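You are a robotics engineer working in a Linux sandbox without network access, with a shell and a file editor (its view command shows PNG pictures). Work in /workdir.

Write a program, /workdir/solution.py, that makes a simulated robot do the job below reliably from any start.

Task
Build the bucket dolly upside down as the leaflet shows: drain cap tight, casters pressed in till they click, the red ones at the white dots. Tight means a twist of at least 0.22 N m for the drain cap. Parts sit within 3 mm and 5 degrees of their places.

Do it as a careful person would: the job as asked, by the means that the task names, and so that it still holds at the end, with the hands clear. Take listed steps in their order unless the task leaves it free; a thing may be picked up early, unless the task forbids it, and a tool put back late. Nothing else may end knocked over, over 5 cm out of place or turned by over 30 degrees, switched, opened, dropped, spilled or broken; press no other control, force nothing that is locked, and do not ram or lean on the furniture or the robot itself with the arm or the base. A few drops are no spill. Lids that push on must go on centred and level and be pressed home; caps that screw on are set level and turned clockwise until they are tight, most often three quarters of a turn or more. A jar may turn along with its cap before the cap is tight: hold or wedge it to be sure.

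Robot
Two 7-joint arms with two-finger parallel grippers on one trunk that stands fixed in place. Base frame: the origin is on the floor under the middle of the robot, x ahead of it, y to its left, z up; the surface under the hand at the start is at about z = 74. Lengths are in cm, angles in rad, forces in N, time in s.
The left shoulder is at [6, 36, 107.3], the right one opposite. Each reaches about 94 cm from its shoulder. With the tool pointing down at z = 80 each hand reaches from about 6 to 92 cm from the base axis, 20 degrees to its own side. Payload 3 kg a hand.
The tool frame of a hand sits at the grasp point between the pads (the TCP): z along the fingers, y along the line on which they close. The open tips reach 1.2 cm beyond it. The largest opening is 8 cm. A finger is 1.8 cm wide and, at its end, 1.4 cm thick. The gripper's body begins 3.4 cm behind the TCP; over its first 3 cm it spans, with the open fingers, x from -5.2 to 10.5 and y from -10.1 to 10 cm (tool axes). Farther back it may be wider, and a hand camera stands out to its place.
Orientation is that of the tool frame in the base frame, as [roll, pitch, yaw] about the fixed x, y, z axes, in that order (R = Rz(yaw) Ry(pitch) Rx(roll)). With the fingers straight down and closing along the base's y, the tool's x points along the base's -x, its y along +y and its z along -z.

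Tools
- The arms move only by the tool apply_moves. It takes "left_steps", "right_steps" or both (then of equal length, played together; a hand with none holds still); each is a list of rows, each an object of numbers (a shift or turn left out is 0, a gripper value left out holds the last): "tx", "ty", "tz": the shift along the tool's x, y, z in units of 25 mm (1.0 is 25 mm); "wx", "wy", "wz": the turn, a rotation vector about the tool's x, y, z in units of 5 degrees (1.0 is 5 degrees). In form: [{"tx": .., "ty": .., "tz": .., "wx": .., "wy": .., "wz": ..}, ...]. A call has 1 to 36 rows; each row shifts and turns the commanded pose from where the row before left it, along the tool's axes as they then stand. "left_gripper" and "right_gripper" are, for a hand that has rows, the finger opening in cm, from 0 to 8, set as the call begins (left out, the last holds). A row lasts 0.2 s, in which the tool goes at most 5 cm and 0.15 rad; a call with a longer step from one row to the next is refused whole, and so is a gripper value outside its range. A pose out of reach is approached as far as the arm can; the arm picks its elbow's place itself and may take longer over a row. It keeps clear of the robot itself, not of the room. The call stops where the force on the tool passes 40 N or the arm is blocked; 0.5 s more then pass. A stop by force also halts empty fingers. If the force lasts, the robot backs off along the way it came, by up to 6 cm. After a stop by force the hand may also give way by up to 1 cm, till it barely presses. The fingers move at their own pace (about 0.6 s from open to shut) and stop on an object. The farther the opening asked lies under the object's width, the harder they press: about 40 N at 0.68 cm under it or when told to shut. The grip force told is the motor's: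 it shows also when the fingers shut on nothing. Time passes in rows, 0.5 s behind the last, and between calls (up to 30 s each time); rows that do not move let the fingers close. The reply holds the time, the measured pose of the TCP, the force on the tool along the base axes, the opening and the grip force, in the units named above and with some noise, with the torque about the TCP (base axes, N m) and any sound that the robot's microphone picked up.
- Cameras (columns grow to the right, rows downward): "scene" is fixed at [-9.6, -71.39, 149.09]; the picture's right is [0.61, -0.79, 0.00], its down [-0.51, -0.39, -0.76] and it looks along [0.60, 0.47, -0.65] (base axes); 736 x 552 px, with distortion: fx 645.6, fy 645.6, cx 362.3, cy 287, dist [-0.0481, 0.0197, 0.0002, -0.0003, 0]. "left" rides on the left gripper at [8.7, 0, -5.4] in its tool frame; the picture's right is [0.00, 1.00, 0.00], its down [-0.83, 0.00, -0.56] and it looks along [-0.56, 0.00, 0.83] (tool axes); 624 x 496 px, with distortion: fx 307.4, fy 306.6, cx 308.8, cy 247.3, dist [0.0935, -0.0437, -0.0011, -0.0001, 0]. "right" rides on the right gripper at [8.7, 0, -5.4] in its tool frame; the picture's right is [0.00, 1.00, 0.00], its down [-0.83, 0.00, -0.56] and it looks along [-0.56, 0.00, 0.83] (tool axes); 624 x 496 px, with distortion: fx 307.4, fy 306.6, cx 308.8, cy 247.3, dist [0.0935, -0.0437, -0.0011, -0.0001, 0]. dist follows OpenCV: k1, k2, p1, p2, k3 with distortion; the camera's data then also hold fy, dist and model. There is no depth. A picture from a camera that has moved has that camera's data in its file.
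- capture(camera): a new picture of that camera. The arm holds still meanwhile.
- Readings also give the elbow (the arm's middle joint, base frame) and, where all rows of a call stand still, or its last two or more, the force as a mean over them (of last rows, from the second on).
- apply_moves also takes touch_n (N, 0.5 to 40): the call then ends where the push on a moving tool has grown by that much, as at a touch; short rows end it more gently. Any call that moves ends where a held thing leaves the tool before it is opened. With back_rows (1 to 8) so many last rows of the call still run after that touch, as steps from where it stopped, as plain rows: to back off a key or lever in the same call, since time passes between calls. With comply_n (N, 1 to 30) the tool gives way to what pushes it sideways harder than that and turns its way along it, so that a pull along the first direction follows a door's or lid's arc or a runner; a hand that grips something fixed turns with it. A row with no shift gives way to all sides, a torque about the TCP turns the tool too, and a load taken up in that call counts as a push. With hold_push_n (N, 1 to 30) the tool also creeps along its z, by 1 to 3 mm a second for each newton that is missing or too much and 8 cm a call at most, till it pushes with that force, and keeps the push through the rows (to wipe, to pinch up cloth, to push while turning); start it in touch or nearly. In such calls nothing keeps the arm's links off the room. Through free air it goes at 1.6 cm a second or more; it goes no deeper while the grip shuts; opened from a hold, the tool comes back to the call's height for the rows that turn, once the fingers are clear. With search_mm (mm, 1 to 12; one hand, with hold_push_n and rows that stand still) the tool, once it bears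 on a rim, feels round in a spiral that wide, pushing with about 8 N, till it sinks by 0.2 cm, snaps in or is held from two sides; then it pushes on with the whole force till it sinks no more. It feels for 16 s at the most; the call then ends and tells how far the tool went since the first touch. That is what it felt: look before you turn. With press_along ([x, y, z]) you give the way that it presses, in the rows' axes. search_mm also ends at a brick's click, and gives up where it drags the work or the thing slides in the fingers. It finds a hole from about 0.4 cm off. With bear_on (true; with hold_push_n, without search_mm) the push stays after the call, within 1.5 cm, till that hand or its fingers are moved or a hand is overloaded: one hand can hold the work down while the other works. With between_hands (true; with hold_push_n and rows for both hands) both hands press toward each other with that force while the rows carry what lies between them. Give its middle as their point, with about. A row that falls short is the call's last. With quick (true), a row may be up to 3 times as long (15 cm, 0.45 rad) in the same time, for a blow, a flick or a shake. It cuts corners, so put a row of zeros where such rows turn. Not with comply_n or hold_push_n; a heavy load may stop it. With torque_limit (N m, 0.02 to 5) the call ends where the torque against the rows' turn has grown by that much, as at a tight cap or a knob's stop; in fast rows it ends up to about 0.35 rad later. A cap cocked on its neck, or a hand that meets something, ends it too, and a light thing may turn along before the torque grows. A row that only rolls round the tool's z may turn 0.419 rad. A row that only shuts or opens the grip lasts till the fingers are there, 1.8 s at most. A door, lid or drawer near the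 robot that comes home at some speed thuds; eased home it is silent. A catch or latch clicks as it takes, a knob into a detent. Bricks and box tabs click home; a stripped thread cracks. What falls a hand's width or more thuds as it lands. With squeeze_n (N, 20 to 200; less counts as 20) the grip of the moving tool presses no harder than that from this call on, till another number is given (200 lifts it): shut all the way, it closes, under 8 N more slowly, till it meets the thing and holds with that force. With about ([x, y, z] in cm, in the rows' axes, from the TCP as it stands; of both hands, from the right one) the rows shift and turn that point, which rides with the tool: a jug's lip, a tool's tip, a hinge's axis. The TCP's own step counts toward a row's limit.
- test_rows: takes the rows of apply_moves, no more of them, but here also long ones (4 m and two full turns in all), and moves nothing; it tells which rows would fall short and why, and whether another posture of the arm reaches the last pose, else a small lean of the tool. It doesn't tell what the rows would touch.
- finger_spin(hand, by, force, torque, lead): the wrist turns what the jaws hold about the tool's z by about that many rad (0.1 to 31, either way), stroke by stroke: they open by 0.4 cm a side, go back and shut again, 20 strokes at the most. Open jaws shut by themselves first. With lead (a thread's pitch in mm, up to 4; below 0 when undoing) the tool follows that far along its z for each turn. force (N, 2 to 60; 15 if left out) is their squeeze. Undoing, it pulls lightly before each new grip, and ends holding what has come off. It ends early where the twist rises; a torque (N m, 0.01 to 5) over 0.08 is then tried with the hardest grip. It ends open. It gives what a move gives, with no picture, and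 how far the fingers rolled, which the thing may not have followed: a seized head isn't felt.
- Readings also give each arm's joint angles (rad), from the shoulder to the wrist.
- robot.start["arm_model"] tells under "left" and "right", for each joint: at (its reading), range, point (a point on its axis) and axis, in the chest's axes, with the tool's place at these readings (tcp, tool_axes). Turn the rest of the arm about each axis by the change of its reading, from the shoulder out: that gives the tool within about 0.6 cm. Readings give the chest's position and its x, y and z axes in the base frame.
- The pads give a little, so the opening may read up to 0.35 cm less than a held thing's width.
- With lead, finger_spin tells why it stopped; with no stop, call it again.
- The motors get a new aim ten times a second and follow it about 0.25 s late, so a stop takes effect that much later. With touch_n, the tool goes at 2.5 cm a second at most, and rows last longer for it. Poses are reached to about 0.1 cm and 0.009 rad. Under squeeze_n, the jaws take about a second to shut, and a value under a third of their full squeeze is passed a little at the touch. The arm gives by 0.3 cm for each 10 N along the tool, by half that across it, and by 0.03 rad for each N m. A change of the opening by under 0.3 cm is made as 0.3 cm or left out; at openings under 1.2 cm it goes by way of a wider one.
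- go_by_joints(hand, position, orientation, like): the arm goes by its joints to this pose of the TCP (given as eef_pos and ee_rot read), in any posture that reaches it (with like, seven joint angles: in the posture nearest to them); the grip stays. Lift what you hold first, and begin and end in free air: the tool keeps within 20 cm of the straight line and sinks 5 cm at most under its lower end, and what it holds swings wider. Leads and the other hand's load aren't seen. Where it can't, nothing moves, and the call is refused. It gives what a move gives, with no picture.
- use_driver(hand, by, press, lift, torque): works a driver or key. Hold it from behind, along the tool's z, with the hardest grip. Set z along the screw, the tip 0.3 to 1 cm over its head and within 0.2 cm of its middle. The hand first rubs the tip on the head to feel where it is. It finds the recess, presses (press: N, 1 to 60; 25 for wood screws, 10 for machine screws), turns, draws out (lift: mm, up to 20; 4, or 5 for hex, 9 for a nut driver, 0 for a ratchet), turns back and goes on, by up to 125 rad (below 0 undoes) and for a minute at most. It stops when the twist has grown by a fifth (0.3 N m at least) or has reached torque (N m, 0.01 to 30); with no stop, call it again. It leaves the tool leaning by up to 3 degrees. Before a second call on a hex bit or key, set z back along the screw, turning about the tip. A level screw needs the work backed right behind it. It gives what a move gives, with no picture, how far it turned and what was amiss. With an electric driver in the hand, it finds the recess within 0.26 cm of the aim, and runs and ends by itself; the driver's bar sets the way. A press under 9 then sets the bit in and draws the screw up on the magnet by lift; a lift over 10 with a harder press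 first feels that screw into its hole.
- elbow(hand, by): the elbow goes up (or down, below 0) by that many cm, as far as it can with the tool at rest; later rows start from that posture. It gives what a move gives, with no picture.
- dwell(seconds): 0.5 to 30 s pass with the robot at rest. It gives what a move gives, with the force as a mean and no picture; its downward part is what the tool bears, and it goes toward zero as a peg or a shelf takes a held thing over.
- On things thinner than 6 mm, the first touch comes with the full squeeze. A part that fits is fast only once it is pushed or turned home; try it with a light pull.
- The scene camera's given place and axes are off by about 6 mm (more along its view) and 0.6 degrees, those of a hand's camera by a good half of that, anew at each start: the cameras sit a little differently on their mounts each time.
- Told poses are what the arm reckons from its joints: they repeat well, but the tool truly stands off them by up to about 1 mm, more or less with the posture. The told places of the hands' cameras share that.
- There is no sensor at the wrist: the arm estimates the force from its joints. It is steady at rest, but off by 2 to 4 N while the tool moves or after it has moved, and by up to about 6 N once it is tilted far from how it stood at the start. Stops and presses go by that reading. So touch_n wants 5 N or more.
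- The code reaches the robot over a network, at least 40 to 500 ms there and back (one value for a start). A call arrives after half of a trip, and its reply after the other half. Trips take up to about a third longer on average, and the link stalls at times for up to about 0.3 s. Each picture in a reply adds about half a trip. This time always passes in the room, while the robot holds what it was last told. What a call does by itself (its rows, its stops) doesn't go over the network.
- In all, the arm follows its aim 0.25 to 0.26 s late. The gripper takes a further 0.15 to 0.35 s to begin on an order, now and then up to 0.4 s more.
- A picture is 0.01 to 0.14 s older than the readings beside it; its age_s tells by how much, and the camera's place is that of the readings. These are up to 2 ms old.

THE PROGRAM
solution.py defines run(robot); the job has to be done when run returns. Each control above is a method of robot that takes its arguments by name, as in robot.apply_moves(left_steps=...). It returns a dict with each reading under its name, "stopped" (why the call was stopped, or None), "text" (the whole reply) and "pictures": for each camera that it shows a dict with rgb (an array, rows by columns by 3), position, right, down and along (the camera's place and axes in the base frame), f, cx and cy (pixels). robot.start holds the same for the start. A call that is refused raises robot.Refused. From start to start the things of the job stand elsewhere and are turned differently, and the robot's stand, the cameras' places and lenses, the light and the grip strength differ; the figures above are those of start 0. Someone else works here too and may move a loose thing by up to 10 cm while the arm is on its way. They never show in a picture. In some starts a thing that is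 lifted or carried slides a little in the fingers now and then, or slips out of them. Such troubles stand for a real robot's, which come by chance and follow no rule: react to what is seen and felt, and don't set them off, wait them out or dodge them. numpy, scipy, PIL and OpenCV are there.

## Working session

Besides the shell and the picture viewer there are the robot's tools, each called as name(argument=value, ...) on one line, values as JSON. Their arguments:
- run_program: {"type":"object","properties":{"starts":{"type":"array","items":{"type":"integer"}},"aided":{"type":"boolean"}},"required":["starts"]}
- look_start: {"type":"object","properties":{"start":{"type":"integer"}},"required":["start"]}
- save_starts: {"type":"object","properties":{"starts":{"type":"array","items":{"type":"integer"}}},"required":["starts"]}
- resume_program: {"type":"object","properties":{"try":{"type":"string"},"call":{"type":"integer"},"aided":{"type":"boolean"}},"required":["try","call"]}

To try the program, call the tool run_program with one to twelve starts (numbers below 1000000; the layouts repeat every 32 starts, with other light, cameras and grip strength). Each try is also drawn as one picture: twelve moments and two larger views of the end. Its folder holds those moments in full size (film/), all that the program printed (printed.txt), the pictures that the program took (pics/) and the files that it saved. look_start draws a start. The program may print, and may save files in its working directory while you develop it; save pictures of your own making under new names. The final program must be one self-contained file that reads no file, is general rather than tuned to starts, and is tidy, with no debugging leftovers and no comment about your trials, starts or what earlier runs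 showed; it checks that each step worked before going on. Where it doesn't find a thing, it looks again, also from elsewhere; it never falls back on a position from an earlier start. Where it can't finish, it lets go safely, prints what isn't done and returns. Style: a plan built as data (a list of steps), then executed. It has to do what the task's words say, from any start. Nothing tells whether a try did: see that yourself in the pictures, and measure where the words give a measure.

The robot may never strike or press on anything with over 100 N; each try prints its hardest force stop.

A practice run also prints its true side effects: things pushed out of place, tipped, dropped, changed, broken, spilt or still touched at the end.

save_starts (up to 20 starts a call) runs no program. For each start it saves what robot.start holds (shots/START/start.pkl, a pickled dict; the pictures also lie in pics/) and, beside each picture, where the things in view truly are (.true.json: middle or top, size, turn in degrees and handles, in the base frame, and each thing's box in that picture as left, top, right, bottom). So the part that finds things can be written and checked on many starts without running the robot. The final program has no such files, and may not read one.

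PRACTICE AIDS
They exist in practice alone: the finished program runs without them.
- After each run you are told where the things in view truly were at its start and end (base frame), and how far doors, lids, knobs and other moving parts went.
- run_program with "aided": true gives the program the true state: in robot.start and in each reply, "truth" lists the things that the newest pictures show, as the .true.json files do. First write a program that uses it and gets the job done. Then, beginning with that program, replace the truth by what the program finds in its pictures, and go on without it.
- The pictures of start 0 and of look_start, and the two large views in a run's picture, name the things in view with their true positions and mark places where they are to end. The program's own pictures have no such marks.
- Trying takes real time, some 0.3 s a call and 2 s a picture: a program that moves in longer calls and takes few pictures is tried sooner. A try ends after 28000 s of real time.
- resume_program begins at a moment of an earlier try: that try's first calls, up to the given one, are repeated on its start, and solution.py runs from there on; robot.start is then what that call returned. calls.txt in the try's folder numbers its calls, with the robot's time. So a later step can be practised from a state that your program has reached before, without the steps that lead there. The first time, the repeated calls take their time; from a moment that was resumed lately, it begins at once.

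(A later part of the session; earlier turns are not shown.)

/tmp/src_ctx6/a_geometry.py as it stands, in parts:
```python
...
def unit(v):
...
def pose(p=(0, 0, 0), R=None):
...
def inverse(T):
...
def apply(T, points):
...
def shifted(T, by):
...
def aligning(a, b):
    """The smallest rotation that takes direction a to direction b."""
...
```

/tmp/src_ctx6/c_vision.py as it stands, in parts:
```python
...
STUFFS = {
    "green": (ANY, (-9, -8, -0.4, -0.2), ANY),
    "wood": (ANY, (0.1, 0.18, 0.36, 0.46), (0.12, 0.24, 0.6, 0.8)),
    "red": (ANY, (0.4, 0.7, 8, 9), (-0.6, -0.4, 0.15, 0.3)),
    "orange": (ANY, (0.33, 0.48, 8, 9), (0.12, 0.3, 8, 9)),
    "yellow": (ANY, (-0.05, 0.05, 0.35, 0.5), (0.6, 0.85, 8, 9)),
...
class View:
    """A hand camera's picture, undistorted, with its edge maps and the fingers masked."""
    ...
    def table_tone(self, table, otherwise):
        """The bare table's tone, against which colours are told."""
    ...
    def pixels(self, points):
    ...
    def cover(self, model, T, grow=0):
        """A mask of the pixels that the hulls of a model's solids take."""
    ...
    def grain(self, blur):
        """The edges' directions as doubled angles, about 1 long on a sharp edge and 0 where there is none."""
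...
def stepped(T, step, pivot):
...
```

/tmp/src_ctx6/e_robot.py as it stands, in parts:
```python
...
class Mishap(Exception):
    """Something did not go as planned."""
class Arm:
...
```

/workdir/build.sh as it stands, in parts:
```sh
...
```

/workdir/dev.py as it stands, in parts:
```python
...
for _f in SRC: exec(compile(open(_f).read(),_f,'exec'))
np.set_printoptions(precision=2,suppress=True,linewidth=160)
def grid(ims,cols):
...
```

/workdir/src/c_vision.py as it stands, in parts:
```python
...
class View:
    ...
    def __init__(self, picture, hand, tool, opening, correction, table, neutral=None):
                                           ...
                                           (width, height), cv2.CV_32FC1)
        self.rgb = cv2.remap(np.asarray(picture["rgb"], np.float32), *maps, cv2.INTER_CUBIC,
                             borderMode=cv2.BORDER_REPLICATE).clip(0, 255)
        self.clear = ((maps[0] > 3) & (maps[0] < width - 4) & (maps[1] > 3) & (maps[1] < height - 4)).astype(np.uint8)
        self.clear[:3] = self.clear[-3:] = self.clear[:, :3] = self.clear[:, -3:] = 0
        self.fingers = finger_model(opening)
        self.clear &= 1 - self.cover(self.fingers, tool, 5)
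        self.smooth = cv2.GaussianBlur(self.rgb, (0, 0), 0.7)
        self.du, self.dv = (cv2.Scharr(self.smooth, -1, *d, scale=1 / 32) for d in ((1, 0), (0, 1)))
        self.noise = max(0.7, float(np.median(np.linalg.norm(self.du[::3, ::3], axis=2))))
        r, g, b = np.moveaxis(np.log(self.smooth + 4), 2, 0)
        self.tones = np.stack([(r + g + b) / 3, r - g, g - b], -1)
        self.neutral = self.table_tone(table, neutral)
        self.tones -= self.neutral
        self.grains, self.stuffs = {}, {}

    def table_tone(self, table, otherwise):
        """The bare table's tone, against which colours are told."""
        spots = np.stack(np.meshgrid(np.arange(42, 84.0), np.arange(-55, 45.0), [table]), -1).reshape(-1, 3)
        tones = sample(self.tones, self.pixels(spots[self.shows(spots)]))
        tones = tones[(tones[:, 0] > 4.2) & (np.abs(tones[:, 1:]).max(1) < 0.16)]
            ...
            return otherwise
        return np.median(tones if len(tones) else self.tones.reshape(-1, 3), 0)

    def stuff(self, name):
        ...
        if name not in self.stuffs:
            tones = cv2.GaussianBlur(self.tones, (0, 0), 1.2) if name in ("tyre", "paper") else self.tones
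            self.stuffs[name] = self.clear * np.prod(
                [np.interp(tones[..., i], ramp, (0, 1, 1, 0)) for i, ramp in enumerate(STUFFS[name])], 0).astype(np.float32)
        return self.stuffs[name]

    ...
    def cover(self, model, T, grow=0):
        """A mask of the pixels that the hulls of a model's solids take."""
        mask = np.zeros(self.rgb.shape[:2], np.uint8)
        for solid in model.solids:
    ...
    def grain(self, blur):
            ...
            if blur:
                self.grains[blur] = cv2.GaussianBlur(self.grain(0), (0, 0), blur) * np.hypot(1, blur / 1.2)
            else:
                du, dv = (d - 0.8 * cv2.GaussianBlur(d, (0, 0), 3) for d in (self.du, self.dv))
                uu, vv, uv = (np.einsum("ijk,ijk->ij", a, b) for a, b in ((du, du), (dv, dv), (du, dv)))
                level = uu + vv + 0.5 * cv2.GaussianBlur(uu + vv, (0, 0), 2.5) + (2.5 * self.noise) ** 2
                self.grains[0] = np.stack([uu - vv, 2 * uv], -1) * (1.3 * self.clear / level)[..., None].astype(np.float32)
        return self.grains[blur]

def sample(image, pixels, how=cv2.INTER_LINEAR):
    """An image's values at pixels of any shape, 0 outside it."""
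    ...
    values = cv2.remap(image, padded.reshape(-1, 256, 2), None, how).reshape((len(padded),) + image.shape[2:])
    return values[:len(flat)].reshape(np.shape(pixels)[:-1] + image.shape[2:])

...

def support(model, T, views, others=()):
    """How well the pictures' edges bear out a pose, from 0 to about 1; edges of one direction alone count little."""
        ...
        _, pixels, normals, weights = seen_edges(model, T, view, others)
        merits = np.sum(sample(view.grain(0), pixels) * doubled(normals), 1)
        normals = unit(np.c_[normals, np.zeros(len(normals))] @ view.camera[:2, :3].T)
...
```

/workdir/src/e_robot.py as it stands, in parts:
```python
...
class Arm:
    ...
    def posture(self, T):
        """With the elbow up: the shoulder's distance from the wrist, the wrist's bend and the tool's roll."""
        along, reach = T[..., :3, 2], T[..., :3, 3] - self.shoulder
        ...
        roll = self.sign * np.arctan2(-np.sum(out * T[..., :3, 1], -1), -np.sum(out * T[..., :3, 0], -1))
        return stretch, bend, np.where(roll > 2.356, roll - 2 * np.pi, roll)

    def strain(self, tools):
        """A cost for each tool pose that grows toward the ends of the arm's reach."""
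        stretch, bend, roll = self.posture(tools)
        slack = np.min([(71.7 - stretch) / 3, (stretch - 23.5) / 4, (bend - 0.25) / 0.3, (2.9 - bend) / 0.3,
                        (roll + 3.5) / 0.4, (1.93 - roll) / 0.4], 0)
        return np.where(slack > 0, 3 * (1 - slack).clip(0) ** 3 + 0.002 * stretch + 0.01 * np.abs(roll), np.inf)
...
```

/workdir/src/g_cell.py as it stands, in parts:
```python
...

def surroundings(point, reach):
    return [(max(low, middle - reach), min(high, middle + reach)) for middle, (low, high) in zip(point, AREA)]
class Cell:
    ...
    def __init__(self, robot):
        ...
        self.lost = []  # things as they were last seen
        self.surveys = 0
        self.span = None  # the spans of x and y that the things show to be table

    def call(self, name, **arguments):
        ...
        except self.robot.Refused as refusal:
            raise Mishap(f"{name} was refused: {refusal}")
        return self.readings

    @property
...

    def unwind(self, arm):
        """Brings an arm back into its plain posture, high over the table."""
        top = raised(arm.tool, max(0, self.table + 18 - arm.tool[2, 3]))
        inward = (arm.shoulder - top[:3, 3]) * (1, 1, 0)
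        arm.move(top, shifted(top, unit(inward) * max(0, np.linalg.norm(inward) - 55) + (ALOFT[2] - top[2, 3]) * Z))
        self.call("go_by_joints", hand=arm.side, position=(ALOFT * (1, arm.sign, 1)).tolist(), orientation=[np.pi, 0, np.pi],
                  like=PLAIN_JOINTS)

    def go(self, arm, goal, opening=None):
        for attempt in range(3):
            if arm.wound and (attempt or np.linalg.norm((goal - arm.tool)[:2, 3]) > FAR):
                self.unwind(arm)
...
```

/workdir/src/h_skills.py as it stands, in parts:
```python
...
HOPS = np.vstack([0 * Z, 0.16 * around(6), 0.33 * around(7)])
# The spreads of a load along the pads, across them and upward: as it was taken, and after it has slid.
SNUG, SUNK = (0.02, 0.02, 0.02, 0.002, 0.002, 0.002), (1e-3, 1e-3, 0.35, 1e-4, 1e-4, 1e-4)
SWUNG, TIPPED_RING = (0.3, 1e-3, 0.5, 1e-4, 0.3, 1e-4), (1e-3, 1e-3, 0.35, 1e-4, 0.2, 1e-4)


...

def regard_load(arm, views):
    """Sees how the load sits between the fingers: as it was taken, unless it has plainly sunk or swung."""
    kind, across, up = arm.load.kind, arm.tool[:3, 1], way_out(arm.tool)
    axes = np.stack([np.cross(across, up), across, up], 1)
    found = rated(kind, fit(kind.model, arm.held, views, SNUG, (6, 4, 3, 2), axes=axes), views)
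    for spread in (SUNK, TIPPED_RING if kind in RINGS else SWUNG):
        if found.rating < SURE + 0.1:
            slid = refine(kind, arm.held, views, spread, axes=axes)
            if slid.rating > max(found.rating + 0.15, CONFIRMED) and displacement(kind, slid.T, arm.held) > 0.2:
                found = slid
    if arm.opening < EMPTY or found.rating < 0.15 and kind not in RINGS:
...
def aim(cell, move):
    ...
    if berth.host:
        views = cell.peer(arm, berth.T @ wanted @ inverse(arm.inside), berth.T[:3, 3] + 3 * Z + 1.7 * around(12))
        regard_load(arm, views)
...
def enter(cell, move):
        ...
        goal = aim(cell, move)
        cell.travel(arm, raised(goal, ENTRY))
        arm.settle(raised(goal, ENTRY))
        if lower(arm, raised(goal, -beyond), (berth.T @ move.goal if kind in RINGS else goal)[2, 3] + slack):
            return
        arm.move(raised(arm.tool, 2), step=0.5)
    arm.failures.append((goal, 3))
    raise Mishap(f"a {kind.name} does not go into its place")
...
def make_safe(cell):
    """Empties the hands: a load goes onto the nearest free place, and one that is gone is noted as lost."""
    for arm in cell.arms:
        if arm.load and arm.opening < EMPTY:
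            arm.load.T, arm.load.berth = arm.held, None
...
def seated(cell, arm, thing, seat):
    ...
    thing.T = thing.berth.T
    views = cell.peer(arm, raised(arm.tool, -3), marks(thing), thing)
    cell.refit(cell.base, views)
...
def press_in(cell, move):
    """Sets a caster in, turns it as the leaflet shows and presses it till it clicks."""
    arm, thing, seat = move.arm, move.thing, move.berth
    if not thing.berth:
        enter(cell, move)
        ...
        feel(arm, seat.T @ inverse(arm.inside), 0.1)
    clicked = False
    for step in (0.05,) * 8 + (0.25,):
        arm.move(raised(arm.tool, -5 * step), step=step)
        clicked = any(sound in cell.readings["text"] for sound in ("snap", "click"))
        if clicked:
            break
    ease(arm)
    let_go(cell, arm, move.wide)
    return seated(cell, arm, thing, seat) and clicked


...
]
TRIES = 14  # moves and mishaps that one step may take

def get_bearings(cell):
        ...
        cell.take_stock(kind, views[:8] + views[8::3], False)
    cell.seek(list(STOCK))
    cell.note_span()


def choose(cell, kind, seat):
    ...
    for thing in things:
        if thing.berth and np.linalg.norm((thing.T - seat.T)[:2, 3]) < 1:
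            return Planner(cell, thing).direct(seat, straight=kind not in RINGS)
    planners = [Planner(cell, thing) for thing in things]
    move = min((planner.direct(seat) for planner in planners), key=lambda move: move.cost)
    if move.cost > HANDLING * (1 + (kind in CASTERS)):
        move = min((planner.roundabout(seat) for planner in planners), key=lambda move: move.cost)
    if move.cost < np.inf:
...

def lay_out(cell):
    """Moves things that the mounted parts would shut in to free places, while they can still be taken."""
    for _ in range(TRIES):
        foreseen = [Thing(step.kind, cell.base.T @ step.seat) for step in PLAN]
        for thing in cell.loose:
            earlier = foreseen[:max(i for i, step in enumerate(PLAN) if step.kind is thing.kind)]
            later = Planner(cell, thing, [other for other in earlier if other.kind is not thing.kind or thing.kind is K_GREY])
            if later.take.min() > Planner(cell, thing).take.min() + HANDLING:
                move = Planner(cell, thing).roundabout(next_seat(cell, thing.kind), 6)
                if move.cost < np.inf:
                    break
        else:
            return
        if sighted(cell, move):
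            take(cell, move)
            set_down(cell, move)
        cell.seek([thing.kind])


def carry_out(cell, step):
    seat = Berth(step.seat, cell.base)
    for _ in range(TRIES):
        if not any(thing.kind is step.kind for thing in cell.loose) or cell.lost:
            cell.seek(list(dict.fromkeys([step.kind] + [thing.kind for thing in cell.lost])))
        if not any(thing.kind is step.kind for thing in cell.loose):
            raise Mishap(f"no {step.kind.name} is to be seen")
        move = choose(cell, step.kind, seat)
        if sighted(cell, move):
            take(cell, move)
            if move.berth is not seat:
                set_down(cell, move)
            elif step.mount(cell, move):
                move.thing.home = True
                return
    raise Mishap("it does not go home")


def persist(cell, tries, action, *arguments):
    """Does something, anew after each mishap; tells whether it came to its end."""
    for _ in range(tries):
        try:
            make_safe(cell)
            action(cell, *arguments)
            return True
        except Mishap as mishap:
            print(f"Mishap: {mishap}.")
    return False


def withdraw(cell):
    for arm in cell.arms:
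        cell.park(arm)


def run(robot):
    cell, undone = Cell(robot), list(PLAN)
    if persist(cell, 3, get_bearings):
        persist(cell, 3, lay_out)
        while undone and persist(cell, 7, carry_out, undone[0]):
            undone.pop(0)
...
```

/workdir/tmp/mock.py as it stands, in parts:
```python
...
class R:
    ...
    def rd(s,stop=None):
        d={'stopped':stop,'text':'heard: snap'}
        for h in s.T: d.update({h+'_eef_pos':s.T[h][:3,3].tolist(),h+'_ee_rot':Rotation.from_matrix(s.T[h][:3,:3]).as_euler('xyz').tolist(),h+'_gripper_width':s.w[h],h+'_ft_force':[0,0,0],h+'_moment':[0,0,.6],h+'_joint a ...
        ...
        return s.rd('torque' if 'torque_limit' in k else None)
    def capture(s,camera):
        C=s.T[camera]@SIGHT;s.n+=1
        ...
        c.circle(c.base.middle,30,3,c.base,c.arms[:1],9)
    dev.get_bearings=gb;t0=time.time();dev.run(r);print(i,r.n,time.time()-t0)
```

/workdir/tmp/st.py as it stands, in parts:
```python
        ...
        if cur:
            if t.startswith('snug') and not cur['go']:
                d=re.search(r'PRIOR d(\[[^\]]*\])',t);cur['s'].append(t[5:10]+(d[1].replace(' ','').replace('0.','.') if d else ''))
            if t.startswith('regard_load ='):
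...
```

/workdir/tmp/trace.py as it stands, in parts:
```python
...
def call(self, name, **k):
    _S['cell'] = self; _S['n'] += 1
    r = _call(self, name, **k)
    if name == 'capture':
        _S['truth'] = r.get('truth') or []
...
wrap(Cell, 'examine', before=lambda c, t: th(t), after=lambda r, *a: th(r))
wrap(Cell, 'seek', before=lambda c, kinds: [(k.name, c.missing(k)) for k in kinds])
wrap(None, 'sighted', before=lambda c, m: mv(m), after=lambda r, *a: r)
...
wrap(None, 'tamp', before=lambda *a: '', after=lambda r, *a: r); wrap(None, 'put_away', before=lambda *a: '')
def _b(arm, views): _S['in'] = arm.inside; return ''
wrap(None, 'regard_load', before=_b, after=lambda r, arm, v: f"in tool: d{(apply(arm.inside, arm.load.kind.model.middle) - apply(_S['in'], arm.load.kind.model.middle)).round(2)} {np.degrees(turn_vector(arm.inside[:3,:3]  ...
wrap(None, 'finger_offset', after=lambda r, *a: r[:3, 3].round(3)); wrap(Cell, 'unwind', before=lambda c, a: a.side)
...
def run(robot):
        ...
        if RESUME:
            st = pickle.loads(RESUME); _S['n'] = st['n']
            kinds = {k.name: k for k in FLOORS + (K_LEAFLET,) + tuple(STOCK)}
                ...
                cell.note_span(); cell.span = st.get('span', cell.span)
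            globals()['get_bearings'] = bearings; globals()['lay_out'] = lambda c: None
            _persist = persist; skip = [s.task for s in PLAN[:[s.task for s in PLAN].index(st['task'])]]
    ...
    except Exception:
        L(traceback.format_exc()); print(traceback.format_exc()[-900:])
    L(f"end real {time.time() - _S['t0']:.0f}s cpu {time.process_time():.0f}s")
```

```bash
cd /workdir && cat > tmp/e1.py <<'E'
import sys; sys.path.insert(0,'tmp')
from ed import *
sub('c','''        self.rgb = cv2.remap(np.asarray(picture["rgb"], np.float32), *maps, cv2.INTER_CUBIC,
                             borderMode=cv2.BORDER_REPLICATE).clip(0, 255)
''','''        rgb = cv2.remap(np.asarray(picture["rgb"], np.float32), *maps, cv2.INTER_CUBIC, borderMode=cv2.BORDER_REPLICATE)
''','''        self.fingers = finger_model(opening)
        self.clear &= 1 - self.cover(self.fingers, tool, 5)
        self.smooth = cv2.GaussianBlur(self.rgb, (0, 0), 0.7)
        self.du, self.dv = (cv2.Scharr(self.smooth, -1, *d, scale=1 / 32) for d in ((1, 0), (0, 1)))
        self.noise = max(0.7, float(np.median(np.linalg.norm(self.du[::3, ::3], axis=2))))
        r, g, b = np.moveaxis(np.log(self.smooth + 4), 2, 0)
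        self.tones = np.stack([(r + g + b) / 3, r - g, g - b], -1)
        self.neutral = self.table_tone(table, neutral)
        self.tones -= self.neutral
''','''        self.clear &= 1 - self.cover(finger_model(opening), tool, 5)
        smooth = cv2.GaussianBlur(rgb.clip(0, 255), (0, 0), 0.7)
        self.du, self.dv = (packed(cv2.Scharr(smooth, -1, *d, scale=1 / 32)) for d in ((1, 0), (0, 1)))
        self.noise = max(0.7, float(np.median(np.linalg.norm(unpacked(self.du[::3, ::3]), axis=2))))
        r, g, b = np.moveaxis(np.log(smooth + 4), 2, 0)
        tones = np.stack([(r + g + b) / 3, r - g, g - b], -1)
        self.neutral = self.table_tone(tones, table, neutral)
        self.tones = (tones - self.neutral).astype(np.float16)
''','def table_tone(self, table, otherwise):','def table_tone(self, image, table, otherwise):',
'tones = sample(self.tones, self.pixels(spots','tones = sample(image, self.pixels(spots','else self.tones.reshape(-1, 3), 0)','else image.reshape(-1, 3), 0)',
'''            tones = cv2.GaussianBlur(self.tones, (0, 0), 1.2) if name in ("tyre", "paper") else self.tones
            self.stuffs[name] = self.clear * np.prod(
                [np.interp(tones[..., i], ramp, (0, 1, 1, 0)) for i, ramp in enumerate(STUFFS[name])], 0).astype(np.float32)
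''','''            tones = self.tones.astype(np.float32)
            tones = cv2.GaussianBlur(tones, (0, 0), 1.2) if name in ("tyre", "paper") else tones
            self.stuffs[name] = packed(self.clear * np.prod(
                [np.interp(tones[..., i], ramp, (0, 1, 1, 0)) for i, ramp in enumerate(STUFFS[name])], 0))
''','mask = np.zeros(self.rgb.shape[:2], np.uint8)','mask = np.zeros_like(self.clear)',
'self.grains[blur] = cv2.GaussianBlur(self.grain(0), (0, 0), blur) * np.hypot(1, blur / 1.2)','self.grains[blur] = packed(cv2.GaussianBlur(unpacked(self.grain(0)), (0, 0), blur) * np.hypot(1, blur / 1.2))',
'for d in (self.du, self.dv))','for d in map(unpacked, (self.du, self.dv)))',
'self.grains[0] = np.stack([uu - vv, 2 * uv], -1) * (1.3 * self.clear / level)[..., None].astype(np.float32)','self.grains[0] = packed(np.stack([uu - vv, 2 * uv], -1) * (1.3 * self.clear / level)[..., None])',
'''def sample(image''','''def packed(image):
    """An image in fixed point numbers, which take half the memory."""
    return np.round(image * 200).astype(np.int16)


def unpacked(values):
    return values * np.float32(1 / 200) if values.dtype == np.int16 else values


def sample(image''','return values[:len(flat)].reshape(np.shape(pixels)[:-1] + image.shape[2:])','return unpacked(values[:len(flat)]).reshape(np.shape(pixels)[:-1] + image.shape[2:])',
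'def support(model, T, views, others=()):','def support(model, T, views, others=(), blur=0):','sample(view.grain(0), pixels) * doubled','sample(view.grain(blur), pixels) * doubled')
sub('/workdir/dev.py','np.set_printoptions(precision=2','''_vi=View.__init__
def _vi2(s,p,*a,**k):
    _vi(s,p,*a,**k);K=np.array([[s.focal[0],0,s.centre[0]],[0,s.focal[1],s.centre[1]],[0,0,1]]);s.rgb=cv2.undistort(np.ascontiguousarray(p['rgb']).astype(np.uint8),K,np.array(p.get('dist',np.zeros(5)),float))
View.__init__=_vi2
np.set_printoptions(precision=2''')
E
python3 tmp/e1.py; OMP_NUM_THREADS=1 python3 tmp/mem.py
cat > tmp/inh.py <<'E'
import sys; sys.path.insert(0,'tmp')
from lk import *
rng=np.random.default_rng(0)
for r in sys.argv[1:]:
  cnt=0
  for n,l in looks(r).items():
    if l['load'] and ('caster' in l['load'][0] or 'cap' in l['load'][0]) and cnt<9:
        cnt+=1;v=LV(r,n);k=v.load.kind;T=v.load.T;ac,up=v.tool[:3,1],way_out(v.tool);ax=np.stack([np.cross(ac,up),ac,up],1)
        S=lambda T:support(k.model,T,[v],blur=2)
        def go(T0):
            f=refine(k,T0,[v],(0.2,1e-3,0.4,1e-4,0.25,1e-4),axes=ax).T;return f"{S(T0):.2f}>{S(f):.2f} d{displacement(k,T0,f):.2f} e{displacement(k,T,f):.2f}"
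        piv=apply(v.tool,PAD*Z)
        print(r[-1],n,k.name[:4],go(T),'|',' | '.join(go(stepped(T,np.r_[up*s,ac*a],piv)) for s,a in((0,.12),(0,-.3),(.6,0))))
E
OMP_NUM_THREADS=1 python3 tmp/inh.py 019_start0 019_start1 019_start3
```

```text
84
256
bumper [0.74 0.68 0.67 0.64 0.41] 310 2
gasket [0.72] 313 2
drain cap [0.67] 319 3
red caster [0.43 0.32] 346 7
sleeve [0.76 0.67 0.62 0.49 0.39] 383 11
strainer [0.46] 388 17
grey caster [0.5  0.37 0.31] 391 28
455
0 138 drai 0.78>0.77 d0.07 e0.07 | 0.68>0.78 d0.46 e0.08 | 0.22>0.78 d0.88 e0.08 | 0.21>0.78 d0.66 e0.08
0 490 red  0.52>0.52 d0.05 e0.05 | 0.50>0.51 d0.15 e0.71 | 0.29>0.42 d0.77 e1.20 | 0.08>0.46 d0.38 e0.28
0 512 red  0.50>0.51 d0.05 e0.05 | 0.50>0.50 d0.20 e0.92 | 0.37>0.50 d2.88 e0.92 | 0.10>0.48 d1.43 e1.12
0 525 red  0.47>0.49 d0.15 e0.15 | 0.46>0.46 d0.15 e0.93 | 0.42>0.41 d1.13 e2.29 | 0.38>0.41 d2.45 e2.11
0 549 grey 0.90>0.89 d0.02 e0.02 | 0.68>0.89 d0.81 e0.02 | 0.52>0.89 d1.96 e0.02 | 0.12>0.89 d0.62 e0.03
0 562 grey 0.40>0.41 d0.12 e0.12 | 0.32>0.34 d0.16 e0.91 | 0.31>0.33 d0.19 e1.83 | 0.08>0.31 d1.10 e0.52
0 582 grey 0.40>0.41 d0.24 e0.24 | 0.36>0.38 d0.19 e0.79 | 0.35>0.35 d1.80 e0.40 | 0.19>0.35 d0.90 e0.35
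0 605 grey 0.41>0.42 d0.11 e0.11 | 0.37>0.39 d0.22 e0.60 | 0.37>0.43 d1.35 e0.65 | 0.21>0.34 d0.75 e0.18
0 628 grey 0.43>0.44 d0.21 e0.21 | 0.37>0.41 d0.22 e0.81 | 0.38>0.38 d0.11 e1.86 | 0.17>0.32 d0.97 e0.46
1 327 drai 0.80>0.81 d0.07 e0.07 | 0.62>0.81 d0.38 e0.09 | 0.15>0.81 d0.99 e0.09 | 0.09>0.81 d0.55 e0.10
1 596 red  0.38>0.40 d0.20 e0.20 | 0.31>0.44 d2.24 e1.45 | 0.39>0.41 d0.13 e1.88 | 0.38>0.47 d0.87 e1.06
1 639 red  0.73>0.83 d0.50 e0.50 | 0.77>0.80 d0.19 e0.59 | 0.42>0.83 d2.43 e0.50 | 0.18>0.83 d0.79 e0.51
1 641 red  0.83>0.89 d0.18 e0.18 | 0.61>0.88 d0.55 e0.23 | 0.47>0.89 d2.22 e0.28 | 0.23>0.89 d0.87 e0.29
1 643 red  0.71>0.72 d0.17 e0.17 | 0.60>0.72 d0.87 e0.19 | 0.39>0.72 d1.85 e0.20 | 0.16>0.72 d0.72 e0.20
1 645 red  0.64>0.66 d0.59 e0.59 | 0.51>0.66 d1.46 e0.69 | 0.44>0.66 d1.35 e0.59 | 0.13>0.66 d1.06 e0.57
1 647 red  0.74>0.92 d0.14 e0.14 | 0.80>0.90 d0.37 e0.42 | 0.41>0.91 d2.28 e0.37 | 0.27>0.89 d0.86 e0.42
1 664 red  0.38>0.48 d0.48 e0.48 | 0.33>0.32 d0.24 e0.63 | 0.30>0.38 d0.63 e1.37 | 0.29>0.45 d0.50 e0.72
1 689 grey 0.43>0.43 d0.33 e0.33 | 0.32>0.50 d1.80 e1.01 | 0.43>0.50 d0.94 e1.14 | 0.38>0.50 d1.32 e1.02
3 185 drai 0.81>0.81 d0.03 e0.03 | 0.67>0.80 d0.44 e0.07 | 0.19>0.80 d0.93 e0.06 | 0.15>0.80 d0.67 e0.09
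3 448 red  0.55>0.55 d0.19 e0.19 | 0.52>0.53 d0.29 e0.53 | 0.33>0.54 d2.61 e0.66 | 0.18>0.54 d1.00 e0.67
3 491 red  0.60>0.64 d0.54 e0.54 | 0.48>0.65 d0.95 e0.56 | 0.43>0.65 d1.80 e0.52 | 0.16>0.66 d0.87 e0.48
3 493 red  0.65>0.68 d0.27 e0.27 | 0.53>0.67 d0.46 e0.34 | 0.40>0.68 d2.06 e0.26 | 0.20>0.68 d0.84 e0.25
3 495 red  0.67>0.80 d0.54 e0.54 | 0.65>0.80 d0.24 e0.56 | 0.42>0.80 d2.47 e0.52 | 0.17>0.80 d0.99 e0.55
3 497 red  0.83>0.89 d0.20 e0.20 | 0.73>0.88 d0.58 e0.21 | 0.52>0.89 d1.90 e0.19 | 0.29>0.89 d0.76 e0.19
3 499 red  0.72>0.88 d0.15 e0.15 | 0.55>0.86 d0.37 e0.45 | 0.55>0.88 d2.54 e0.59 | 0.27>0.88 d1.03 e0.61
3 514 red  0.61>0.61 d0.03 e0.03 | 0.56>0.55 d0.15 e0.63 | 0.51>0.51 d0.15 e2.08 | 0.44>0.55 d1.37 e0.94
3 538 grey 0.59>0.61 d1.25 e1.25 | 0.49>0.50 d0.06 e0.74 | 0.51>0.61 d0.84 e1.14 | 0.40>0.59 d1.24 e1.06
```

```bash
cd /workdir && export OMP_NUM_THREADS=1; W=200 tmp/v.sh 019_start3 488 524 "sighted =\|take:\|enter:\|regard_load\|refine = red"; python3 tmp/mul.py "019_start3 491 493" "019_start1 639" "019_start0 549"
```

```text
 488 . l1 {g: 0.0} p[39.76,-34.88,75.67] F[-1.4,-0.7,0.4] Mz-0.22 w4.92 t1000.8 
 489 . l8 {touch_n: 20} p[39.81,-34.84,78.74] F[-0.8,0.0,-2.9] Mz-0.18 w4.92 t1003.1 
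 490 . l17 p[41.08,-10.8,91.29] F[-0.7,-2.2,-1.3] Mz0.0 w4.92 t1007.3 q[0.3,0.7,0.6,1.6,0.2,1.5,-2.3] 
 491 snug r0.35 moved [ 0. -0. -0.] yaw 0.0 TRUTH d[0.04,-0.03,0.01] tilt2 yaw-90.0 PRIOR d[0.04,-0.03,0.01] t
 492 . l9 p[58.81,-0.75,103.47] F[-0.3,-0.9,-2.2] Mz-0.08 w4.92 t1010.6 q[0.2,0.2,0.4,1.9,-0.3,0.8,-2.3] 
 494 . l13 p[62.88,14.87,96.86] F[-1.0,-1.5,-1.8] Mz-0.2 w4.92 t1014.3 q[-0.0,0.3,0.3,1.9,0.2,1.0,-1.9] 
 496 . l12 p[48.12,9.14,101.38] F[1.1,-1.7,-1.0] Mz-0.17 w4.92 t1017.7 q[0.2,-0.1,0.4,2.3,0.0,0.9,-0.5] 
 498 . l13 p[43.95,-6.38,101.38] F[-1.5,-1.5,-0.5] Mz-0.08 w4.92 t1021.4 q[0.4,0.1,0.5,2.1,-0.1,1.0,1.4] 
 499 find_floor = base r0.39 [52.45,-0.88,74.0] up[0.0,0.0,1.0] yaw0.4 TRUTH d[-0.09,-0.07,-0.0] tilt0 yaw-90.0
 499 refit = [52.45,-0.88,74.0] up[0.0,0.0,1.0] yaw0.4 s0.60
 499 aim = [41.29,-10.79,85.27] up[-0.71,-0.01,-0.71] yaw0.4
 500 . l36 p[41.17,-10.92,88.68] F[-0.1,-3.5,-0.4] Mz-0.17 w4.92 t1030.4 q[-0.0,1.0,1.0,1.6,-0.2,1.4,-2.1] 
 501 . l1 p[41.16,-10.92,88.65] F[-0.2,-3.2,-1.2] Mz-0.17 w4.92 t1031.3 
 502 . l1 p[41.22,-10.78,88.72] F[-1.7,-3.3,-2.2] Mz-0.02 w4.92 t1032.2 
 503 . l1 p[41.2,-10.81,88.65] F[-2.1,-3.8,-2.1] Mz-0.08 w4.92 t1033.1 
 504 . l24 {touch_n: 7} p[41.25,-10.85,85.55] F[-2.0,-2.4,1.5] Mz-0.08 w4.92 t1038.8 stopped in row 24 (left): TOUCH 
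 505 . l1 {g: 6.3} p[41.24,-10.85,85.55] F[-2.2,-2.4,0.8] Mz-0.08 w6.34 t1040.0 
 506 . l5 p[41.15,-10.81,89.04] F[-1.7,-2.9,0.3] Mz-0.05 w6.34 t1041.7 q[-0.0,1.0,1.0,1.6,-0.2,1.4,-2.1] 
 506 sighted: red caster at [ 41.1 -10.9 83.3] left cost 0.4 w3.00/4.30 lean 0,0 -> base [41. -9.3 78.5]
 507 . l21 {g: 4.3} p[41.08,-10.98,91.33] F[-1.1,-3.3,0.0] Mz-0.08 w4.32 t1046.8 q[0.3,0.4,0.6,2.1,-0.3,0.8,-0.4] 
 509 . l3 {g: 4.3} p[35.5,-16.52,91.34] F[-0.5,-1.6,-0.8] Mz-0.03 w4.32 t1048.7 q[0.4,0.4,0.6,2.0,-0.4,0.8,-0.3] 
 510 refit = [52.46,-0.91,74.0] up[0.0,0.0,1.0] yaw0.3 s0.78
 510 locate = True red caster r0.58 [41.0,-9.34,78.74] up[0.01,-0.0,1.0] yaw-90.6 TRUTH d[-0.08,-0.1,-0.02] tilt0 yaw-90.0
 511 . l5 {g: 4.3} p[41.13,-10.98,89.23] F[-1.3,-1.1,0.3] Mz-0.04 w4.32 t1051.0 q[0.3,0.4,0.6,2.1,-0.4,0.8,-0.4] 
 512 . l14 {touch_n: 8} p[41.11,-10.97,85.17] F[-1.4,-0.7,2.4] Mz-0.07 w4.32 t1054.5 
 513 . l1 {g: 0.0} p[41.11,-10.97,85.18] F[-1.6,-0.8,2.4] Mz-0.05 w2.81 t1056.3 
 514 snug r0.47 moved [0. 0. 0.] yaw -0.0 TRUTH d[-0.04,-0.1,-0.01] tilt0 yaw-90.0 PRIOR d[-0.04,-0.1,-0.01] 
 515 . l1 {touch_n: 15} p[41.04,-10.9,85.23] F[-1.5,-1.5,0.1] Mz-0.11 w2.81 t1057.7 
 516 . l3 {touch_n: 7} p[41.05,-10.95,85.15] F[-1.2,-1.0,2.8] Mz-0.26 w2.81 t1059.0 
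 517 . l5 p[41.06,-10.99,85.14] F[-1.5,-1.1,7.1] Mz-0.23 w2.81 t1060.7 q[0.4,0.5,0.6,2.1,-0.4,0.7,-0.3] 
 518 . l5 p[41.07,-11.01,85.1] F[-1.8,-0.8,13.3] Mz-0.22 w2.81 t1062.4 q[0.4,0.5,0.5,2.1,-0.4,0.7,-0.3] 
 519 . l5 p[41.07,-10.96,85.02] F[-3.2,1.9,17.3] Mz-0.07 w2.81 t1064.1 q[0.4,0.5,0.5,2.1,-0.4,0.7,-0.3] heard: snap heard: snap
 520 . l3 p[41.07,-10.95,85.02] F[-0.8,-1.2,3.5] Mz-0.06 w2.81 t1065.4 q[0.4,0.5,0.5,2.1,-0.4,0.7,-0.3] 
 521 . l1 {g: 4.3} p[41.05,-10.94,85.0] F[-1.1,-1.9,0.6] Mz-0.11 w4.29 t1066.5 
 522 . l5 p[41.04,-10.98,88.48] F[-0.1,-2.4,-2.2] Mz-0.18 w4.29 t1068.2 q[0.4,0.4,0.6,2.1,-0.4,0.7,-0.4] 
 523 . l4 p[38.2,-13.79,91.49] F[-1.2,-2.3,-0.1] Mz-0.16 w4.29 t1070.0 q[0.4,0.4,0.6,2.0,-0.3,0.8,-0.3] 
 524 refit = [52.43,-0.94,74.0] up[0.0,0.0,1.0] yaw0.4 s0.77
 524 snug r0.51 moved [0.03 0. 0. ] yaw -0.6 TRUTH d[-0.08,-0.11,-0.1] tilt0 yaw-89.0 PRIOR d[-0.09,-0.11,-0.11]
 524 seated = True
 524 carry_out: ===== grey caster into socket 1 real 1707s cpu 210s
 524 sighted: grey caster at [59.1 25.1 78.9] left cost 1.0 w3.00/4.30 lean 2,0 -> base [66.6 -0.8 78.5]
```

View /workdir/tmp/a.png

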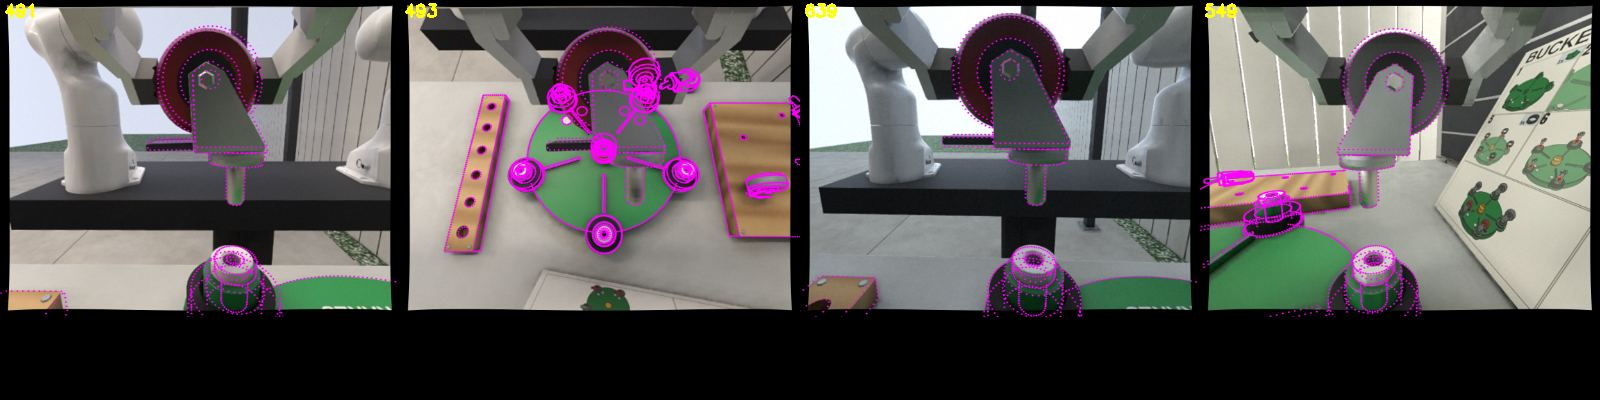

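```bash
cd /workdir && cat > tmp/e1.py <<'E'
import sys; sys.path.insert(0,'tmp')
from ed import *
# keep-out
sub('e','''the wrist's bend and the tool's roll."""''','''the wrist's bend, the tool's roll
        and the room to the other arm's column."""''',
'''        return stretch, bend, np.where(roll > 2.356, roll - 2 * np.pi, roll)
''','''        column = self.shoulder * (0, -2, 0)
        room = np.min([np.linalg.norm((point - column)[..., :2], axis=-1) for point in (wrist, reach - 20.7 * along)], 0)
        return stretch, bend, np.where(roll > 2.356, roll - 2 * np.pi, roll), room
''','stretch, bend, roll = self.posture(tools)','stretch, bend, roll, room = self.posture(tools)','(1.93 - roll) / 0.4], 0)','(1.93 - roll) / 0.4, (room - 25) / 5], 0)')
redef('g','unwind','''
    def unwind(self, arm):
        """Brings an arm back into its plain posture, high over its own side of the table."""
        aloft = ALOFT * (1, arm.sign, 1)
        arm.move(raised(arm.tool, max(0, self.table + 18 - arm.tool[2, 3])))
        inward = (aloft - arm.tool[:3, 3]) * (1, 1, 0)
        arm.move(shifted(arm.tool, unit(inward) * min(20, np.linalg.norm(inward)) + (aloft[2] - arm.tool[2, 3]) * Z))
        self.call("go_by_joints", hand=arm.side, position=aloft.tolist(), orientation=[np.pi, 0, np.pi], like=PLAIN_JOINTS)
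''')
sub('g','''            if arm.wound and (attempt or np.linalg.norm((goal - arm.tool)[:2, 3]) > FAR):''','''            if attempt == 2 or arm.wound and (attempt or np.linalg.norm((goal - arm.tool)[:2, 3]) > FAR):''',
'''        self.surveys = 0
''','''        self.surveys = self.clicks = 0
''','''            raise Mishap(f"{name} was refused: {refusal}")
''','''            raise Mishap(f"{name} was refused: {refusal}")
        self.clicks += any(sound in self.readings["text"].partition("heard")[2] for sound in ("snap", "click"))
''','''def surroundings(''','''def plumbed(tool):
    """A tool pose without its lean, if that is so much that the camera would see little of the table."""
    return tool if tool[2, 2] < -0.92 else pose(tool[:3, 3], aligning(tool[:3, 2], -Z) @ tool[:3, :3])


def surroundings(''')
redef('g','seek','''
    def seek(self):
        """Looks for missing things: around where they were last seen, then all over the table."""
        while self.lost:
            thing = self.lost.pop()
            if self.missing(thing.kind):
                place = thing.middle * (1, 1, 0) + self.table * Z
                self.take_stock(thing.kind, self.circle(place, 32, 3, size=8), True, surroundings(place, 17))
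        for _ in range(2):
            if any(self.missing(kind) for kind in STOCK):
                views = self.survey()
                for kind in STOCK:
                    self.take_stock(kind, views, False)
                    self.take_stock(kind, views, True)
''')
redef('h','regard_load','''
def regard_load(arm, views):
    """Notes where a large load has plainly sunk or swung between the fingers; a small one finds its way by touch."""
    kind, across, up = arm.load.kind, arm.tool[:3, 1], way_out(arm.tool)
    for spread in () if kind in ROUND else (SUNK, SWUNG):
        T = refine(kind, arm.held, views, spread, axes=np.stack([np.cross(across, up), across, up], 1)).T
        gain = support(kind.model, T, views, blur=2) - support(kind.model, arm.held, views, blur=2)
        if gain > 0.15 and displacement(kind, T, arm.held) > 0.4:
            arm.inside = inverse(arm.tool) @ T
''')
sub('h','''# The spreads of a load along the pads, across them and upward: as it was taken, and after it has slid.
SNUG, SUNK = (0.02, 0.02, 0.02, 0.002, 0.002, 0.002), (1e-3, 1e-3, 0.35, 1e-4, 1e-4, 1e-4)
SWUNG, TIPPED_RING = (0.3, 1e-3, 0.5, 1e-4, 0.3, 1e-4), (1e-3, 1e-3, 0.35, 1e-4, 0.2, 1e-4)
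''','''# The spreads of a load that has slid: along the pads, across them and upward.
SUNK, SWUNG = (1e-3, 1e-3, 0.4, 1e-4, 1e-4, 1e-4), (0.2, 1e-3, 0.4, 1e-4, 0.25, 1e-4)
''','views = cell.peer(arm, berth.T @ wanted @ inverse(arm.inside), berth','views = cell.peer(arm, plumbed(berth.T @ wanted @ inverse(arm.inside)), berth',
'cell.peer(arm, raised(arm.tool, -3), marks','cell.peer(arm, plumbed(raised(arm.tool, -3)), marks',
'''    for arm in cell.arms:
        if arm.load and arm.opening < EMPTY:''','''    if any(arm.load for arm in cell.arms):
        cell.call("dwell", seconds=1.5)
    for arm in cell.arms:
        if arm.load and arm.opening < EMPTY:''',
'''    cell.travel(arm, raised(goal, ENTRY))
    feel(arm, raised(goal, -1), 0.2)
''','''    try:
        cell.travel(arm, raised(goal, ENTRY))
    except Mishap:
        goal = raised(arm.tool, goal[2, 3] - arm.tool[2, 3])
    feel(arm, raised(goal, -1), 0.2)
''','''    arm, thing, seat = move.arm, move.thing, move.berth
    if not thing.berth:''','''    arm, thing, seat, clicks = move.arm, move.thing, move.berth, cell.clicks
    if not thing.berth:''',
'''    clicked = False
    for step in (0.05,) * 8 + (0.25,):
        arm.move(raised(arm.tool, -5 * step), step=step)
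        clicked = any(sound in cell.readings["text"] for sound in ("snap", "click"))
        if clicked:
            break
    ease(arm)
    let_go(cell, arm, move.wide)
    return seated(cell, arm, thing, seat) and clicked
''','''    for step in (0.05,) * 9 + (0.25,):
        if cell.clicks > clicks or arm.move(raised(arm.tool, -5 * step), step=step):
            break
    ease(arm)
    let_go(cell, arm, move.wide)
    if cell.clicks == clicks:
        arm.failures.append((thing.T @ move.grasp, np.inf))
        raise Mishap(f"a {thing.kind.name} did not click")
    thing.berth = seat
    return True
''','TRIES = 14  # moves','TRIES = 18  # moves',
'''    cell.seek(list(STOCK))
    cell.note_span()
''','''    cell.seek()
    cell.note_span()
    return True
''','''        if thing.berth and np.linalg.norm((thing.T - seat.T)[:2, 3]) < 1:
            return Planner(cell, thing).direct(seat, straight=kind not in RINGS)
''','''        if thing.berth and np.linalg.norm((thing.T - seat.T)[:2, 3]) < 1:
            move = Planner(cell, thing).direct(seat, straight=kind not in RINGS)
            if move.cost == np.inf:
                raise Mishap(f"there is no way to take the {kind.name} in its seat")
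            return move
''')
redef('h','lay_out','''
def lay_out(cell):
    """Moves a thing that the mounted parts would shut in to a free place; tells whether there is none such."""
    if cell.lost:
        cell.seek()
    foreseen = [Thing(step.kind, cell.base.T @ step.seat) for step in PLAN]
    for thing in cell.loose:
        earlier = foreseen[:max(i for i, step in enumerate(PLAN) if step.kind is thing.kind)]
        now = Planner(cell, thing)
        later = Planner(cell, thing, [other for other in earlier if other.kind is not thing.kind or thing.kind is K_GREY])
        if later.take.min() > now.take.min() + HANDLING:
            move = now.roundabout(next_seat(cell, thing.kind), 6)
            if move.cost < np.inf:
                if sighted(cell, move):
                    take(cell, move)
                    set_down(cell, move)
                return False
    return True
''')
redef('h','carry_out','''
def carry_out(cell, step):
    """Makes one move toward the end of a step; tells whether that is reached."""
    if cell.lost or not any(thing.kind is step.kind for thing in cell.loose):
        cell.seek()
    if not any(thing.kind is step.kind for thing in cell.loose):
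        raise Mishap(f"no {step.kind.name} is to be seen")
    seat = Berth(step.seat, cell.base)
    move = choose(cell, step.kind, seat)
    if not sighted(cell, move):
        return False
    take(cell, move)
    if move.berth is not seat:
        set_down(cell, move)
        return False
    move.thing.home = step.mount(cell, move)
    return move.thing.home
''')
redef('h','persist','''
def persist(cell, tries, action, *arguments):
    """Repeats an action, with empty hands each time, till it tells of success; tells whether it did."""
    for _ in range(tries):
        try:
            make_safe(cell)
            if action(cell, *arguments):
                return True
        except Mishap as mishap:
            print(f"Mishap: {mishap}.")
    return False
''')
sub('h','''        cell.park(arm)


def run''','''        cell.park(arm)
    return True


def run''','persist(cell, 3, lay_out)','persist(cell, TRIES, lay_out)','persist(cell, 7, carry_out','persist(cell, TRIES, carry_out')
sub('/workdir/tmp/trace.py',"before=lambda c, kinds: [(k.name, c.missing(k)) for k in kinds])","before=lambda c: [(k.name, c.missing(k)) for k in STOCK if c.missing(k)])",
"def _b(arm, views): _S['in'] = arm.inside; return ''\nwrap(None, 'regard_load', before=_b,","def _b(arm, views): _S['in'] = arm.inside; return 'PRIOR ' + terr(arm.load.kind, arm.held)[6:]\nwrap(None, 'regard_load', before=_b,",
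"globals()['get_bearings'] = bearings; globals()['lay_out'] = lambda c: None","globals()['get_bearings'] = lambda c: bearings(c) or True; globals()['lay_out'] = lambda c: True",
"    r = _call(self, name, **k)\n","    if _S['n'] > _S.get('n0', 0) + 1000: raise SystemError('too many calls')\n    r = _call(self, name, **k)\n","_S['n'] = st['n']","_S['n'] = _S['n0'] = st['n']",
"""    L(f"end real {time.time() - _S['t0']:.0f}s cpu {time.process_time():.0f}s")""","""    L(f"end real {time.time() - _S['t0']:.0f}s cpu {time.process_time():.0f}s rss {__import__('resource').getrusage(0).ru_maxrss // 1000}")""",
"print(traceback.format_exc()[-900:])","print(traceback.format_exc()[-200:])")
sub('/workdir/tmp/st.py',"if t.startswith('snug') and not cur['go']:","if t.startswith('regard_load:') and not cur['go']:","t[5:10]+(d[1]","(d[1]")
sub('/workdir/tmp/mock.py',"    dev.get_bearings=gb;","    dev.get_bearings=lambda c:gb(c) or True;dev.support=lambda *a,**k:1;","'text':'heard: snap'}","'text':'heard: snap'}","    def capture","    def dwell(s,**k): return s.rd()\n    def capture")
E
python3 tmp/e1.py && ./build.sh dev - && OMP_NUM_THREADS=1 python3 tmp/mock.py 0 3 2>&1 | tail -8; grep -h "heard" runs/019*/log.txt | grep -o "heard: [a-z ]*" | sort | uniq -c
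```

```text
The dolly is built.
0 395 41.88769483566284
The dolly is built.
3 385 30.03238296508789
      9 heard: snap heard
```

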